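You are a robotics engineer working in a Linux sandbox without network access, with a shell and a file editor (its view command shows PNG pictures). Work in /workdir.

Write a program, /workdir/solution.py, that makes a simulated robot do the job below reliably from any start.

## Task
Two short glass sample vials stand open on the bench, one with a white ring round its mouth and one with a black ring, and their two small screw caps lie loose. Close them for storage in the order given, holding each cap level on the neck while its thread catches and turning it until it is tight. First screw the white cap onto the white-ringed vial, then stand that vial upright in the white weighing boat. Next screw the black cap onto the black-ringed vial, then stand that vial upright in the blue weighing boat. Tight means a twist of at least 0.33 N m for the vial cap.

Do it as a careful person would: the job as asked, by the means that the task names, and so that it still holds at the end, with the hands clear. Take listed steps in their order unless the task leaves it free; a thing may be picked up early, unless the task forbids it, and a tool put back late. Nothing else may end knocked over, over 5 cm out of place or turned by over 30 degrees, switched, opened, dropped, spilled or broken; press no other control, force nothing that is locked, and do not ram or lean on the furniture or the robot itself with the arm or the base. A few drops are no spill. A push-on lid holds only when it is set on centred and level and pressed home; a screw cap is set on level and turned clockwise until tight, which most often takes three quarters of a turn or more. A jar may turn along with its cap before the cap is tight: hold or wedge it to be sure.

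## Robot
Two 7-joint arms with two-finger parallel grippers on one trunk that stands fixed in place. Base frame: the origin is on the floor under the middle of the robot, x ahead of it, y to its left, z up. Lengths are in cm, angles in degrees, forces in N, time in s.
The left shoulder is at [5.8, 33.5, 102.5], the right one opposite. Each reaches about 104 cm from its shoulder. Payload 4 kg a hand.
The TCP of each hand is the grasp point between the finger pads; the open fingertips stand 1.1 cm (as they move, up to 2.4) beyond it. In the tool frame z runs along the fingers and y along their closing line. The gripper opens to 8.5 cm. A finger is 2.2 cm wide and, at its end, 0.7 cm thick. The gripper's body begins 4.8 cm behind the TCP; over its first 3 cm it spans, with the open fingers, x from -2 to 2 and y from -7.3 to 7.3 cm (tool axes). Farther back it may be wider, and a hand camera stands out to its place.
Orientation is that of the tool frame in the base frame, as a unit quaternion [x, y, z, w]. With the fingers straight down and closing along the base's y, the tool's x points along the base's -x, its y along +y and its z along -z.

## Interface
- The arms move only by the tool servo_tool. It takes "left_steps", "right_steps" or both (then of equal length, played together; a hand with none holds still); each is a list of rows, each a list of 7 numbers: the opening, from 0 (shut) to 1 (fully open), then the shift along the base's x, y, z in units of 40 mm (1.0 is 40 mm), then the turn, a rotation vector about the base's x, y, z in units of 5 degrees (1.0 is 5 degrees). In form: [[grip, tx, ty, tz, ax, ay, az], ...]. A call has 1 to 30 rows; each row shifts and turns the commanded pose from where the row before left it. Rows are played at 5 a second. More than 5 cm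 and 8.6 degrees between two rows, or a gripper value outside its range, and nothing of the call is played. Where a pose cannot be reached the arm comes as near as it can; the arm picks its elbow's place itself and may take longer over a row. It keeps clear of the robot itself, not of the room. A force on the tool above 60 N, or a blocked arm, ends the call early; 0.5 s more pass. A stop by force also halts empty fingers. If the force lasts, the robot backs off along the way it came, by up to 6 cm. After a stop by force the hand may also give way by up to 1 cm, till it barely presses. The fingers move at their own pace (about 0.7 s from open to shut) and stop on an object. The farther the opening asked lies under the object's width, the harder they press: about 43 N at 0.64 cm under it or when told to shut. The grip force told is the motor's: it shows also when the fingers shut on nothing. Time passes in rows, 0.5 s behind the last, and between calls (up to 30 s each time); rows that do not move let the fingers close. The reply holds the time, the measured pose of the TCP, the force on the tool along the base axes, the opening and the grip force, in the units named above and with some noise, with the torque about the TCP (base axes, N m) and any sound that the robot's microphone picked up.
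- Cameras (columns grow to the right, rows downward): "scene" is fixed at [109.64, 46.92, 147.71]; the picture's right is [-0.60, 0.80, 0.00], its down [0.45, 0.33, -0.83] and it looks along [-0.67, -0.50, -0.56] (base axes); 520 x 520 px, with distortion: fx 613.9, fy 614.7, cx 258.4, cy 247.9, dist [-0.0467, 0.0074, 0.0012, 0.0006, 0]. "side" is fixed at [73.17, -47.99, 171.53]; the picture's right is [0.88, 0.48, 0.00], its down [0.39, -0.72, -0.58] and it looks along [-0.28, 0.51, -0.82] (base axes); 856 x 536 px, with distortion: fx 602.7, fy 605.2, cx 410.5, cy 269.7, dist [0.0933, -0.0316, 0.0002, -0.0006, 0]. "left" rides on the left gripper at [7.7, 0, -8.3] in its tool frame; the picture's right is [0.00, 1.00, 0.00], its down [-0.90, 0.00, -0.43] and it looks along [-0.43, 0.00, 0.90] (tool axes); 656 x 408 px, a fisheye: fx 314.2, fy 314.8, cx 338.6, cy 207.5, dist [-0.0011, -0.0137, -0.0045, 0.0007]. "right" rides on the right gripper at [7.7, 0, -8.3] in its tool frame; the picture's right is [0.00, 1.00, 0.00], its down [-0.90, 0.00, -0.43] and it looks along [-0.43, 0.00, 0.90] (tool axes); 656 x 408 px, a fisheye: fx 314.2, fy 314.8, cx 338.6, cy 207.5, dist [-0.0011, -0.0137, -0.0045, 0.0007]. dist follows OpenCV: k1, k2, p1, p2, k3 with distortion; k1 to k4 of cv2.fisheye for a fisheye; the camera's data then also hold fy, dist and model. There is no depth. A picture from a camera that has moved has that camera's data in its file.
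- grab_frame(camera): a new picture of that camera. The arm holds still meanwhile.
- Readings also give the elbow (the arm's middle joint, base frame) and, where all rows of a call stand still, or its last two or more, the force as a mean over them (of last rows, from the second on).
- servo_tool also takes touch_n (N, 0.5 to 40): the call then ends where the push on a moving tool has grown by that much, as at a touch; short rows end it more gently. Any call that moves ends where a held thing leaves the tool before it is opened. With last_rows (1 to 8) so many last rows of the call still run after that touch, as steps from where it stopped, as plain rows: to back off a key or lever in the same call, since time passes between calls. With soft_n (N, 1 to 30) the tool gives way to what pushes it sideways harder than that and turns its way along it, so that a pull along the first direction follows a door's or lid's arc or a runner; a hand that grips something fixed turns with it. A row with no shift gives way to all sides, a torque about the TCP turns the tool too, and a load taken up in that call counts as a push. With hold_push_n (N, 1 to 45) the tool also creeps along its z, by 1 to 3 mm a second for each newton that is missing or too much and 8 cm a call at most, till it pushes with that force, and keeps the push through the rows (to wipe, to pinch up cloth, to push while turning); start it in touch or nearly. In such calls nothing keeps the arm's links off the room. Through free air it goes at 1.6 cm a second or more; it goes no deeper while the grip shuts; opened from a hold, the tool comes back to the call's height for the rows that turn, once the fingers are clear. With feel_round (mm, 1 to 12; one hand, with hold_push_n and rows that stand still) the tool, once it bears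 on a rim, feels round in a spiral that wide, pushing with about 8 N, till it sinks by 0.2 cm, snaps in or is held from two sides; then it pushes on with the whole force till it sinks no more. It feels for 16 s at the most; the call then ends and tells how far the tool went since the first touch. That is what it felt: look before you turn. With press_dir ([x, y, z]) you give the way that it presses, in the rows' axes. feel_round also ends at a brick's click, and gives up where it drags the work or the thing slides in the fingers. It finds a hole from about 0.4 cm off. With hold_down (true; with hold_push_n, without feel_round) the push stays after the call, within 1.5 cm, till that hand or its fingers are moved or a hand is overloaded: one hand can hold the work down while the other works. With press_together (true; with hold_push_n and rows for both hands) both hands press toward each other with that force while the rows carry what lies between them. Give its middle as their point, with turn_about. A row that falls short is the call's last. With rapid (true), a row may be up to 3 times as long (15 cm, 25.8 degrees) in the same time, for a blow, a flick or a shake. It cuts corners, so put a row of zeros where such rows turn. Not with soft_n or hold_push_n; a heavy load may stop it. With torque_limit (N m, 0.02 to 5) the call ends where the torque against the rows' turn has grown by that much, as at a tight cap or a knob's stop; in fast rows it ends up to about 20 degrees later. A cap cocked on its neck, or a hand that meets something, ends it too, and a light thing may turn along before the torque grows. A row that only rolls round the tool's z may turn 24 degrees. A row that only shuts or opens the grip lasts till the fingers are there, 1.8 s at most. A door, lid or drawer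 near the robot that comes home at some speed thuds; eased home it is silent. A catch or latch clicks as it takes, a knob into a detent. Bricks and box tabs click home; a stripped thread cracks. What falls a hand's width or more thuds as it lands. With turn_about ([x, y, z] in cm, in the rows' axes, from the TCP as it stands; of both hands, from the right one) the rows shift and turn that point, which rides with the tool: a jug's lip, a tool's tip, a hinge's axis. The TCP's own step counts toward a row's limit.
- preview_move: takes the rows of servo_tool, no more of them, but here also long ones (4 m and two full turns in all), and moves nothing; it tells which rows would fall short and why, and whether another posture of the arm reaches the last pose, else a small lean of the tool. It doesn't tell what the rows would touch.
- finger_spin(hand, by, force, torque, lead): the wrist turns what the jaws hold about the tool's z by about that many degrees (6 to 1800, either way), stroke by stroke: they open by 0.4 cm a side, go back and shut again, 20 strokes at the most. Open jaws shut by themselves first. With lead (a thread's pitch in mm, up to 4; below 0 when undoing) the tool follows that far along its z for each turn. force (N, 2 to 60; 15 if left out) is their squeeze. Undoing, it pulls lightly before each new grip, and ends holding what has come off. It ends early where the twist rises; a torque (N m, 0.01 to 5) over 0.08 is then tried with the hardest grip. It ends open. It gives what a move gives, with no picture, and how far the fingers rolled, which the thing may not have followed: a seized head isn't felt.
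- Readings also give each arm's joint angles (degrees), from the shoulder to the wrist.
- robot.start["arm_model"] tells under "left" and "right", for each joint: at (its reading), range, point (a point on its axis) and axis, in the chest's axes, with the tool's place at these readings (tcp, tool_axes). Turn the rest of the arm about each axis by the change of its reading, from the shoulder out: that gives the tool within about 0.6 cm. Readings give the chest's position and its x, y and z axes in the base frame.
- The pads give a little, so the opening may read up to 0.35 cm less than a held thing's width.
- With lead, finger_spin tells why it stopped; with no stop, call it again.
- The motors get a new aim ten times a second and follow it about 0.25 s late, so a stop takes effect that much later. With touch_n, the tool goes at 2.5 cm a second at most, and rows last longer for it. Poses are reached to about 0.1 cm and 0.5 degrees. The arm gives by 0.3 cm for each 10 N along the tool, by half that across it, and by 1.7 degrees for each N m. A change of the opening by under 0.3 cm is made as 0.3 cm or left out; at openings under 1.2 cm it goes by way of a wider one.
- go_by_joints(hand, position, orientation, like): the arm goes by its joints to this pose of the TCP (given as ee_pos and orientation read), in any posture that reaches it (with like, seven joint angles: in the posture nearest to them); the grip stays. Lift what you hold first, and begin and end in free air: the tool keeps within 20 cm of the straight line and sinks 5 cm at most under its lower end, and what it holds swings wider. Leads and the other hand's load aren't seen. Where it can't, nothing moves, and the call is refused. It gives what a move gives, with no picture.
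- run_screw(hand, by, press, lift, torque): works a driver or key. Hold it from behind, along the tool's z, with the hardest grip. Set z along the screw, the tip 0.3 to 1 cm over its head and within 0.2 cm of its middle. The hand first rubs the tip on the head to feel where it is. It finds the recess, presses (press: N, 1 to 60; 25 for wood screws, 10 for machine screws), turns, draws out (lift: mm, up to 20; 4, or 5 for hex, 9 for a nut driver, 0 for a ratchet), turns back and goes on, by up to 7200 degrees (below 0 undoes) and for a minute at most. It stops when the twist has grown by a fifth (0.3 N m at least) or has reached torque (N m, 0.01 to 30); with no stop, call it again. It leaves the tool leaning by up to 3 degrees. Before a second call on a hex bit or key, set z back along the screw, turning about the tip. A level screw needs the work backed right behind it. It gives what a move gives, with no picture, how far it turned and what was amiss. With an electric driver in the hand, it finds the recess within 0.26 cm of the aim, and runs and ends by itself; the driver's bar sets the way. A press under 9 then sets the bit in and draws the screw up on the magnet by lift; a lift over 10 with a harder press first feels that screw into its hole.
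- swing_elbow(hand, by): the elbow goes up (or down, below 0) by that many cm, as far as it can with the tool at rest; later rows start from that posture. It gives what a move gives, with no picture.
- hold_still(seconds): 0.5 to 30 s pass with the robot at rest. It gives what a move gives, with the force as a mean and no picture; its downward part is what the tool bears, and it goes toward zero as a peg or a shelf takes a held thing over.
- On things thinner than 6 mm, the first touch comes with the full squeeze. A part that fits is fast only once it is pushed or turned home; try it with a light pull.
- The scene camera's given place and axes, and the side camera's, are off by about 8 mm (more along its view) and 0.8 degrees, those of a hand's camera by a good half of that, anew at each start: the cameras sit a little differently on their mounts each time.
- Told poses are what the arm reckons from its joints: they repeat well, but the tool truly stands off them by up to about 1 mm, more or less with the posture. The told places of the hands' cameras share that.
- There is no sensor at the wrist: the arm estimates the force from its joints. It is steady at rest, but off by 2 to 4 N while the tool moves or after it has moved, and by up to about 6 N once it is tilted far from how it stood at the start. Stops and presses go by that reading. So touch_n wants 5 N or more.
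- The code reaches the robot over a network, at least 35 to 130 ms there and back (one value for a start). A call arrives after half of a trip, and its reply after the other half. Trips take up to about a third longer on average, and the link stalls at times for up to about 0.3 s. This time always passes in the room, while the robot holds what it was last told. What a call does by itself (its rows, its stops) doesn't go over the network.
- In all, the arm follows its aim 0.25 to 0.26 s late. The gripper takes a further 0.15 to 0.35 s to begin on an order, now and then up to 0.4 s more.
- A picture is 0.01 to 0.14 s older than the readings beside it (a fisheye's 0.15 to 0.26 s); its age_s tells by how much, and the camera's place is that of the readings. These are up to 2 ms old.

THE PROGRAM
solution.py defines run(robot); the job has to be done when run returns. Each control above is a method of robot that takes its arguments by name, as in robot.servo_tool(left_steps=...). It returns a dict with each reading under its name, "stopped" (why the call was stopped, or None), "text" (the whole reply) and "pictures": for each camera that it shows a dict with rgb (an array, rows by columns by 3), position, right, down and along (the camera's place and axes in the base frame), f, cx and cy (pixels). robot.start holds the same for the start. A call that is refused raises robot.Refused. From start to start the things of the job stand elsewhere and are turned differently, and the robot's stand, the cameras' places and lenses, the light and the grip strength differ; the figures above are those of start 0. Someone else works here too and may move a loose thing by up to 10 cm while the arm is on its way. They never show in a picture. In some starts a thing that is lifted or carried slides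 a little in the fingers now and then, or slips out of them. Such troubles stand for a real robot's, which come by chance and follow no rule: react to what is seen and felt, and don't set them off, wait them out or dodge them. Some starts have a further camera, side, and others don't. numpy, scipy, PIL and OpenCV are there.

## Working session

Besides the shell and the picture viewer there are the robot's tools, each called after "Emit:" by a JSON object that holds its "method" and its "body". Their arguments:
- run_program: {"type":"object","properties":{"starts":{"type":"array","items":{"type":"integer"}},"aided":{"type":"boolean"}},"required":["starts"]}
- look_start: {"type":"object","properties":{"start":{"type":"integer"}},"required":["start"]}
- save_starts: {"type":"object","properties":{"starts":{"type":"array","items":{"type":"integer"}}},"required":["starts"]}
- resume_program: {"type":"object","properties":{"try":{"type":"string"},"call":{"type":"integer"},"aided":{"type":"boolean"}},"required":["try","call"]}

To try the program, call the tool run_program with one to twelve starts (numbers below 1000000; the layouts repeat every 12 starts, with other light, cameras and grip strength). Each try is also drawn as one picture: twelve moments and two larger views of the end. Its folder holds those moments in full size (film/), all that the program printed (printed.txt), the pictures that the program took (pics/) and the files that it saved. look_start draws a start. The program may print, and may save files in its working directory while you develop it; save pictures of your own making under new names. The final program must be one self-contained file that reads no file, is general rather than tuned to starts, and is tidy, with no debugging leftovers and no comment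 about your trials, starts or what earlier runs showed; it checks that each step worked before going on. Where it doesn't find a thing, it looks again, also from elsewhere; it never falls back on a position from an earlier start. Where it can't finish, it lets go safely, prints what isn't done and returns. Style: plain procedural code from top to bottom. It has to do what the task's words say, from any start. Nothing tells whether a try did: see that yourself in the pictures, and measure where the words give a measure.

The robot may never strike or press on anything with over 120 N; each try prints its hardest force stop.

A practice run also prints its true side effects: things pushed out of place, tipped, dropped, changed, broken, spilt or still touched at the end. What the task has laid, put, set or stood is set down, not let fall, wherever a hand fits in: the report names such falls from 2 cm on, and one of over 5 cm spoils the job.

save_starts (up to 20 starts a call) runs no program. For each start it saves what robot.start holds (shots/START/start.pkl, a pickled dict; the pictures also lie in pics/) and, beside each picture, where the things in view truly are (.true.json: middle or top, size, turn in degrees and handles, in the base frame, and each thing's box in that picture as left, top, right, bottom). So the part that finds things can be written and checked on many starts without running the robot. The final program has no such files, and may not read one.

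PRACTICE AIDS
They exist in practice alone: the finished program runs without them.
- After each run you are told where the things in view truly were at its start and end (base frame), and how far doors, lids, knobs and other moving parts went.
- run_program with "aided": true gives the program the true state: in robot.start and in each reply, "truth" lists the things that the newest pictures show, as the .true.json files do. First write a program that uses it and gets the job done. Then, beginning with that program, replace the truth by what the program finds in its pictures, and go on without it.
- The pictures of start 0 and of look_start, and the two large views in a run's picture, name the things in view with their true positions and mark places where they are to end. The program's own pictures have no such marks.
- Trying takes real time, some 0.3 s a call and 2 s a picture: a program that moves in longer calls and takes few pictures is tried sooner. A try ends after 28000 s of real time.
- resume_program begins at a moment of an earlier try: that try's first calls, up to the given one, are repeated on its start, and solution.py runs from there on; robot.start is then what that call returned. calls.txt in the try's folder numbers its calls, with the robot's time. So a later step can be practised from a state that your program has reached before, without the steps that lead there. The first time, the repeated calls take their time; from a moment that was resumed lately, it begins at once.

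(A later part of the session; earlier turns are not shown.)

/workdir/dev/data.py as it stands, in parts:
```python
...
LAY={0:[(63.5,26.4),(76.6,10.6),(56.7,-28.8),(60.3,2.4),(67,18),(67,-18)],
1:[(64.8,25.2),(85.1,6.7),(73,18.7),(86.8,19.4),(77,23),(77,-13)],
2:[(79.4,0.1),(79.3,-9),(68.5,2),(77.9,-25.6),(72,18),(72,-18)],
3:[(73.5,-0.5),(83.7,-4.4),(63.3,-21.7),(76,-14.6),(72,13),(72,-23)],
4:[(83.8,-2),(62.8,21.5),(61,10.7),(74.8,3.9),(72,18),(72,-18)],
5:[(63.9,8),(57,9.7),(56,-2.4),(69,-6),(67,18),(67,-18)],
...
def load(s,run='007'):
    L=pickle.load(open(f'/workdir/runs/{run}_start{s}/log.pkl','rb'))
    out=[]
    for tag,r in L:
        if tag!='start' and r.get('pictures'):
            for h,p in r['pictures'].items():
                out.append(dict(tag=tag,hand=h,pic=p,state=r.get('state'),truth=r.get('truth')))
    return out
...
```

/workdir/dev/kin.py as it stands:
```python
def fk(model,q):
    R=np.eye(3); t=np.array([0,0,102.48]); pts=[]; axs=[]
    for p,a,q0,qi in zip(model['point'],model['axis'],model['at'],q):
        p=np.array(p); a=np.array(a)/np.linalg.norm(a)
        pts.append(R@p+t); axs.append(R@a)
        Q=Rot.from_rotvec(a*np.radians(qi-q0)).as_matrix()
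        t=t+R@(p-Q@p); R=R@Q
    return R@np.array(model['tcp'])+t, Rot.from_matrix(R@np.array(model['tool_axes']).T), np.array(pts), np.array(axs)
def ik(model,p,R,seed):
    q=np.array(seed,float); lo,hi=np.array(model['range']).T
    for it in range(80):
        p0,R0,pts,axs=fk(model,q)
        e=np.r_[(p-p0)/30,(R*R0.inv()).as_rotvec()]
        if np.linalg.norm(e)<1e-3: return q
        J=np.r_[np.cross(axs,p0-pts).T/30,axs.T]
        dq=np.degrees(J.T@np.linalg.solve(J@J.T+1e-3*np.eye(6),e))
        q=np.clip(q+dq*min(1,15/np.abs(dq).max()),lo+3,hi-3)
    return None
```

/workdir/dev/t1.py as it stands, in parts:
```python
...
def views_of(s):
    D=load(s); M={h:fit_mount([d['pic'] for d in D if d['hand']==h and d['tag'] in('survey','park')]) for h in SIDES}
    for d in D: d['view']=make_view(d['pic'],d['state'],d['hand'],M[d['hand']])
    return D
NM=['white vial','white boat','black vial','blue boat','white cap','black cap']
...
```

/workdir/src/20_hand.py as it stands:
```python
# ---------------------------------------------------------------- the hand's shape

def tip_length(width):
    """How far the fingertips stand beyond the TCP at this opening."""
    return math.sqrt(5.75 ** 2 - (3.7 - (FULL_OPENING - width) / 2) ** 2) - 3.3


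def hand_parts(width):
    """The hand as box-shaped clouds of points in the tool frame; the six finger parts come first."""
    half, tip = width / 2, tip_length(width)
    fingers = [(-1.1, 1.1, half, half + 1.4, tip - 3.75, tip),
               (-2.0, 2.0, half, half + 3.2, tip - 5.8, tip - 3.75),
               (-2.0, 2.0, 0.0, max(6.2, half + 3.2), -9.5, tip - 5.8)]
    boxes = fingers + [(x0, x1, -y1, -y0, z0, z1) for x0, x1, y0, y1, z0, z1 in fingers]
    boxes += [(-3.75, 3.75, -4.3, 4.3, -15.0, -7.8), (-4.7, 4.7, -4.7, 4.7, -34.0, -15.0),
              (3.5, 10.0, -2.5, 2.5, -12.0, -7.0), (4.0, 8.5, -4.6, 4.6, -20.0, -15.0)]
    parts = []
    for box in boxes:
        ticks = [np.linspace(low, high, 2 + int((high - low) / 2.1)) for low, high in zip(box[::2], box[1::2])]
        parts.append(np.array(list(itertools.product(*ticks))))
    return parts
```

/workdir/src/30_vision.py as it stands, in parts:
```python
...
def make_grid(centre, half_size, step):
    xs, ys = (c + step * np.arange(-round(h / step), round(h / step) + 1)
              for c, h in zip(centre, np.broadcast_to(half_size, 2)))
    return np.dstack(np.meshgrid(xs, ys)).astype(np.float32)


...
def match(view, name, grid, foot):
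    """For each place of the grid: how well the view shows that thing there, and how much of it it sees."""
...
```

```bash
cd /workdir && cat > dev/t2.py <<'E'
from t1 import *
def scan(views,name,grid,foot,slack):
    total=weight=0
    for v in views:
        sc,sh=match(v,name,grid,foot)
        off=np.linalg.norm(grid-v.origin[:2],axis=2)/(v.origin[2]-foot)
        w=sh*np.exp(-(off/1.0)**2)
        if slack: sc=cv2.dilate(sc,np.ones((3,3)))
        total=total+w*sc; weight=weight+w
    return total/(weight+0.3)
if __name__=='__main__':
  np.set_printoptions(suppress=True,precision=2)
  for s in range(1,13):
    if s==8: continue
    D=[d['view'] for d in views_of(s) if d['tag']=='survey']
    out=f'{s:2d}'
    for n,c in zip(NM,LAY[s%12]):
        t=time.time()
        g=make_grid((73,0),(24,48),0.3 if 'boat' in n else 0.15); sc=scan(D,n,g,86.0,0)
        near=np.linalg.norm(g-c,axis=2)<1.5
        k=np.unravel_index((sc*near).argmax(),sc.shape); k2=np.unravel_index((sc*~near).argmax(),sc.shape)
        out+=f' | {n[0]}{n.split()[1][0]} {sc[k]:.2f} e{np.linalg.norm(g[k]-c):.1f} {sc[k2]:.2f}@{g[k2][0]:.0f},{g[k2][1]:.0f}'
    print(out,round(time.time()-t,1))
E
cd dev && time python3 t2.py
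```

```text
 1 | wv 0.20 e0.2 0.08@72,18 | wb 0.41 e0.2 0.16@87,7 | bv 0.19 e0.3 0.10@52,8 | bb 0.40 e0.1 0.19@88,19 | wc 0.34 e0.1 0.25@65,26 | bc 0.24 e0.3 0.15@50,26 0.6
 2 | wv 0.29 e0.1 0.09@79,-25 | wb 0.49 e0.0 0.21@90,-5 | bv 0.16 e0.0 0.11@55,7 | bb 0.45 e0.2 0.20@76,-24 | wc 0.43 e0.1 0.28@80,0 | bc 0.27 e0.1 0.12@54,27 0.5
 3 | wv 0.26 e0.2 0.08@89,45 | wb 0.44 e0.3 0.19@85,-5 | bv 0.16 e0.4 0.10@53,-9 | bb 0.42 e0.2 0.19@74,-15 | wc 0.44 e0.2 0.32@74,-0 | bc 0.24 e0.2 0.15@50,10 0.5
 4 | wv 0.25 e0.0 0.08@88,24 | wb 0.44 e0.3 0.20@89,-5 | bv 0.19 e0.2 0.11@53,-9 | bb 0.43 e0.3 0.18@74,5 | wc 0.43 e0.3 0.28@84,-2 | bc 0.23 e0.2 0.15@51,-9 0.5
 5 | wv 0.20 e0.1 0.11@90,-25 | wb 0.36 e0.2 0.22@57,11 | bv 0.10 e0.5 0.13@54,-30 | bb 0.45 e0.1 0.18@67,-7 | wc 0.40 e0.2 0.28@64,8 | bc 0.26 e0.0 0.13@52,-29 0.6
 6 | wv 0.21 e0.2 0.09@89,44 | wb 0.46 e0.1 0.20@88,-10 | bv 0.11 e0.1 0.11@52,11 | bb 0.39 e0.2 0.16@61,-6 | wc 0.40 e0.1 0.28@77,9 | bc 0.21 e0.1 0.13@51,9 0.6
 7 | wv 0.25 e0.0 0.08@86,-38 | wb 0.46 e0.3 0.21@79,-2 | bv 0.18 e0.4 0.10@51,-25 | bb 0.43 e0.4 0.18@78,-15 | wc 0.38 e0.1 0.23@81,17 | bc 0.26 e0.5 0.12@51,9 0.6
 9 | wv 0.22 e0.2 0.13@87,-47 | wb 0.37 e0.2 0.18@86,5 | bv 0.20 e0.3 0.14@88,-46 | bb 0.41 e0.1 0.18@63,-4 | wc 0.36 e0.1 0.31@74,2 | bc 0.22 e0.2 0.18@91,-48 0.6
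10 | wv 0.21 e0.2 0.10@55,30 | wb 0.45 e0.1 0.21@84,-5 | bv 0.18 e0.1 0.10@54,12 | bb 0.42 e0.2 0.18@71,-2 | wc 0.41 e0.0 0.18@87,-47 | bc 0.26 e0.2 0.13@52,12 0.7
11 | wv 0.18 e0.2 0.13@89,-45 | wb 0.48 e0.1 0.21@78,7 | bv 0.20 e0.0 0.15@89,-44 | bb 0.43 e0.2 0.20@78,16 | wc 0.43 e0.1 0.30@66,37 | bc 0.22 e0.1 0.16@92,-48 0.6
12 | wv 0.19 e0.2 0.09@90,-27 | wb 0.45 e0.2 0.20@78,12 | bv 0.21 e0.2 0.10@54,6 | bb 0.34 e0.1 0.19@61,4 | wc 0.40 e0.1 0.26@64,27 | bc 0.23 e0.0 0.17@55,-28 0.7
real	0m48.729s
user	0m45.986s
sys	0m4.504s
```

```bash
cd /workdir && cat dev/lib0.py dev/kin.py > /tmp/k.py && cat >> /tmp/k.py <<'E'
np.set_printoptions(suppress=True,precision=1)
st=pickle.load(open('shots/0/start.pkl','rb'))
for h in('left','right'):
    m=st['arm_model'][h]; print(m['range'])
    for q in([0,40,0,85,0,30,0],[20,40,0,85,0,30,0],[0,40,0,85,0,30,20],[0,40,0,85,20,30,0],[0,40,0,85,0,-30,0]):
        p,R,pts,ax=fk(m,q); M=R.as_matrix()
        print(h,q,p,'x az %.0f'%np.degrees(np.arctan2(M[1,0],M[0,0])),'z',M[:,2].round(2),'tilt %.0f'%np.degrees(np.arccos(-M[2,2])))
for s in range(20):
    st=pickle.load(open(f'shots/{s}/start.pkl','rb')); print(s,st['left_ee_pos'],st['right_ee_pos'],st['chest position'],st['left_joint angles'],st['right_joint angles'])
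E
python3 /tmp/k.py; sed -n 1,60p dev/e3.py
```

```text
[[-175.0, 175.0], [-126.0, 126.0], [-175.0, 175.0], [2.0, 145.0], [-175.0, 175.0], [-117.0, 117.0], [-175.0, 175.0]]
left [0, 40, 0, 85, 0, 30, 0] [71.9 32.9 88.6] x az -0 z [ 0.4 -0.  -0.9] tilt 25
left [20, 40, 0, 85, 0, 30, 0] [67.9 10.3 88.6] x az -20 z [ 0.4 -0.1 -0.9] tilt 25
left [0, 40, 0, 85, 0, 30, 20] [71.9 32.9 88.6] x az -22 z [ 0.4 -0.  -0.9] tilt 25
left [0, 40, 0, 85, 20, 30, 0] [72.4 38.2 89.4] x az -19 z [ 0.4  0.2 -0.9] tilt 28
left [0, 40, 0, 85, 0, -30, 0] [ 89.6  32.9 114. ] x az 0 z [ 1.  -0.  -0.1] tilt 85
[[-175.0, 175.0], [-126.0, 126.0], [-175.0, 175.0], [2.0, 145.0], [-175.0, 175.0], [-117.0, 117.0], [-175.0, 175.0]]
right [0, 40, 0, 85, 0, 30, 0] [ 71.9 -32.9  88.6] x az -0 z [ 0.4 -0.  -0.9] tilt 25
right [20, 40, 0, 85, 0, 30, 0] [ 67.9 -10.3  88.6] x az 20 z [ 0.4  0.1 -0.9] tilt 25
right [0, 40, 0, 85, 0, 30, 20] [ 71.9 -32.9  88.6] x az 22 z [ 0.4 -0.  -0.9] tilt 25
right [0, 40, 0, 85, 20, 30, 0] [ 72.4 -38.2  89.4] x az 19 z [ 0.4 -0.2 -0.9] tilt 28
right [0, 40, 0, 85, 0, -30, 0] [ 89.6 -32.9 114. ] x az 0 z [ 1.  -0.  -0.1] tilt 85
0 [40.23, 22.17, 116.18] [35.34, -12.86, 118.05] [0.02, 0.0, 102.48] [-22.0, 10.5, -49.1, 77.4, 8.0, 95.7, 154.2] [34.0, 6.2, -0.3, 75.3, 0.0, 98.6, 145.7]
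1 [37.72, 26.3, 117.29] [44.2, -12.71, 107.62] [0.01, 0.01, 102.49] [-53.3, 22.3, -96.4, 80.1, 22.6, 101.7, 141.2] [7.3, 19.3, -29.7, 80.2, 9.5, 82.9, 143.2]
2 [34.8, 14.23, 120.31] [40.93, -20.75, 110.74] [0.0, 0.0, 102.48] [31.3, 5.1, -1.8, 72.3, 0.2, 102.7, 147.0] [-31.2, 18.6, -69.3, 85.2, 17.3, 88.1, 142.4]
3 [36.56, 9.15, 116.73] [38.93, -24.38, 112.63] [0.01, -0.02, 102.46] [30.1, 10.7, -9.9, 72.5, 1.9, 96.9, 140.2] [-48.1, 22.2, -89.6, 86.7, 22.3, 92.9, 139.8]
4 [33.42, 17.28, 118.88] [34.93, -13.89, 115.78] [0.0, 0.0, 102.46] [28.9, 0.8, -0.6, 79.5, 0.0, 99.6, 150.4] [14.1, 5.5, -21.7, 80.7, 2.0, 94.2, 144.5]
5 [41.19, 20.55, 111.85] [41.32, -20.14, 114.93] [0.01, 0.02, 102.46] [-34.7, 26.0, -84.3, 83.3, 26.2, 93.1, 132.7] [-20.2, 14.2, -53.4, 77.1, 11.3, 94.2, 148.5]
6 [34.92, 13.88, 120.5] [33.5, -17.06, 118.65] [0.0, 0.0, 102.49] [32.6, 5.6, -0.7, 71.4, 0.1, 103.1, 146.8] [30.5, 1.1, 0.7, 79.7, 0.0, 99.3, 150.1]
7 [42.03, 18.67, 110.44] [33.75, -16.58, 117.41] [0.02, -0.01, 102.48] [-25.6, 21.9, -69.3, 83.0, 20.5, 88.9, 137.4] [16.8, 2.0, -14.1, 81.1, 0.4, 97.2, 149.1]
8 [32.58, 55.25, 112.56] [40.77, -21.28, 113.19] [-0.01, 0.0, 102.5] [-31.1, 4.2, 9.9, 87.6, -0.7, 88.3, -139.0] [-24.4, 12.9, -54.8, 81.7, 10.5, 90.7, 150.3]
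9 [34.56, 14.84, 116.94] [41.59, -19.63, 114.27] [-0.01, 0.0, 102.48] [32.7, 3.5, 0.5, 80.2, 0.0, 96.3, 147.8] [-16.2, 13.9, -48.7, 77.7, 10.4, 92.9, 148.9]
10 [45.84, 29.19, 111.77] [35.99, -10.88, 117.03] [0.01, 0.0, 102.5] [-38.9, 23.6, -68.5, 78.5, 21.9, 92.2, 153.1] [31.2, 8.5, -6.3, 74.4, 1.1, 97.1, 142.8]
11 [44.28, 31.51, 111.43] [43.15, -15.83, 114.54] [-0.0, -0.02, 102.48] [-47.7, 23.8, -75.6, 82.0, 23.0, 91.6, 154.1] [-0.7, 16.3, -36.3, 72.2, 9.6, 94.4, 146.2]
12 [34.93, 14.13, 117.44] [41.68, -19.39, 114.5] [0.02, 0.02, 102.51] [31.8, 4.6, -1.3, 78.2, 0.2, 97.2, 146.9] [-10.4, 12.7, -40.8, 77.1, 8.3, 93.1, 150.8]
13 [36.54, 27.93, 116.24] [37.36, -4.26, 107.57] [0.0, 0.01, 102.49] [-100.5, -23.5, -72.5, 84.3, -22.9, 102.1, -155.5] [37.2, 16.1, -7.0, 82.2, 1.9, 81.9, 135.8]
14 [44.4, 11.8, 111.03] [41.94, -18.8, 110.36] [0.0, -0.01, 102.5] [7.7, 20.1, -31.9, 73.1, 10.4, 89.7, 141.9] [-14.4, 15.0, -47.3, 83.5, 10.9, 86.2, 147.3]
15 [35.39, 12.75, 119.3] [40.11, -22.45, 111.57] [-0.0, 0.0, 102.47] [32.1, 6.7, -2.7, 72.4, 0.3, 100.9, 145.3] [-39.6, 20.0, -79.1, 85.9, 19.7, 90.1, 141.3]
16 [40.17, 22.29, 112.48] [43.59, -14.66, 113.59] [0.0, -0.01, 102.49] [0.2, 6.8, -19.7, 85.2, 2.3, 88.3, 160.4] [1.3, 17.6, -36.0, 72.4, 10.3, 93.2, 144.6]
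17 [33.25, 17.56, 118.09] [44.34, -12.39, 107.55] [0.0, -0.0, 102.47] [26.0, 0.4, -3.3, 81.4, 0.0, 98.3, 150.8] [7.6, 19.7, -29.8, 79.8, 9.7, 83.0, 142.9]
18 [33.3, 54.75, 109.68] [41.56, -19.5, 110.32] [0.01, 0.0, 102.47] [-28.6, 4.8, 11.3, 92.1, -1.0, 83.2, -140.1] [-28.9, 22.2, -72.5, 84.3, 21.1, 88.9, 137.3]
19 [35.58, 12.18, 114.63] [41.06, -20.75, 110.86] [0.0, 0.0, 102.49] [14.6, 7.8, -24.2, 80.5, 3.2, 92.5, 141.6] [-31.0, 18.7, -69.2, 84.9, 17.4, 88.3, 142.3]
def grip(robot,h,g):
    S[h]=g
    r=note(robot.servo_tool(**{h+'_steps':[[g,0,0,0,0,0,0]]*3})); print('grip',brief(r,[h])); return r
def yaw(h):
    x=pose(h)[1].apply([1,0,0]); return np.degrees(np.arctan2(x[1],x[0]))
def run(robot):
    begin(robot); S.update(left=0,right=0)
    try:
        for sg in (1,-1):
            print(robot.preview_move(left_steps=[[0,0,0,0,0,0,sg*2]]*12)['text'])
            print(robot.preview_move(left_steps=[[0.45,0,0,0,0,0,sg*2]]*12)['text'])
        for k in range(7):
            r=note(robot.servo_tool(left_steps=[[0,0,0,0,0,0,0]]*2+[[0,0,0,0,0,0,-1.5]]*(4 if k==0 else 8)+[[0,0,0,0,0,0,0]],hold_push_n=6,torque_limit=0.4))
            print(k,yaw('left'),brief(r)); print([l for l in r['text'].split('\n') if not l.startswith(('left_','right_','chest','time'))])
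            print([t for t in r['truth'] if t['name'] in('vial','vial cap') and abs(t['centre'][1]-26)<2])
            shot(robot,'right')
            if r['stopped']: break
            grip(robot,'left',0.4)
            go(robot,{'left':(None,lean(76,0),0.4)})
            grip(robot,'left',0)
        r=note(robot.hold_still(seconds=0.5)); print(brief(r))
    finally:
        save()
```

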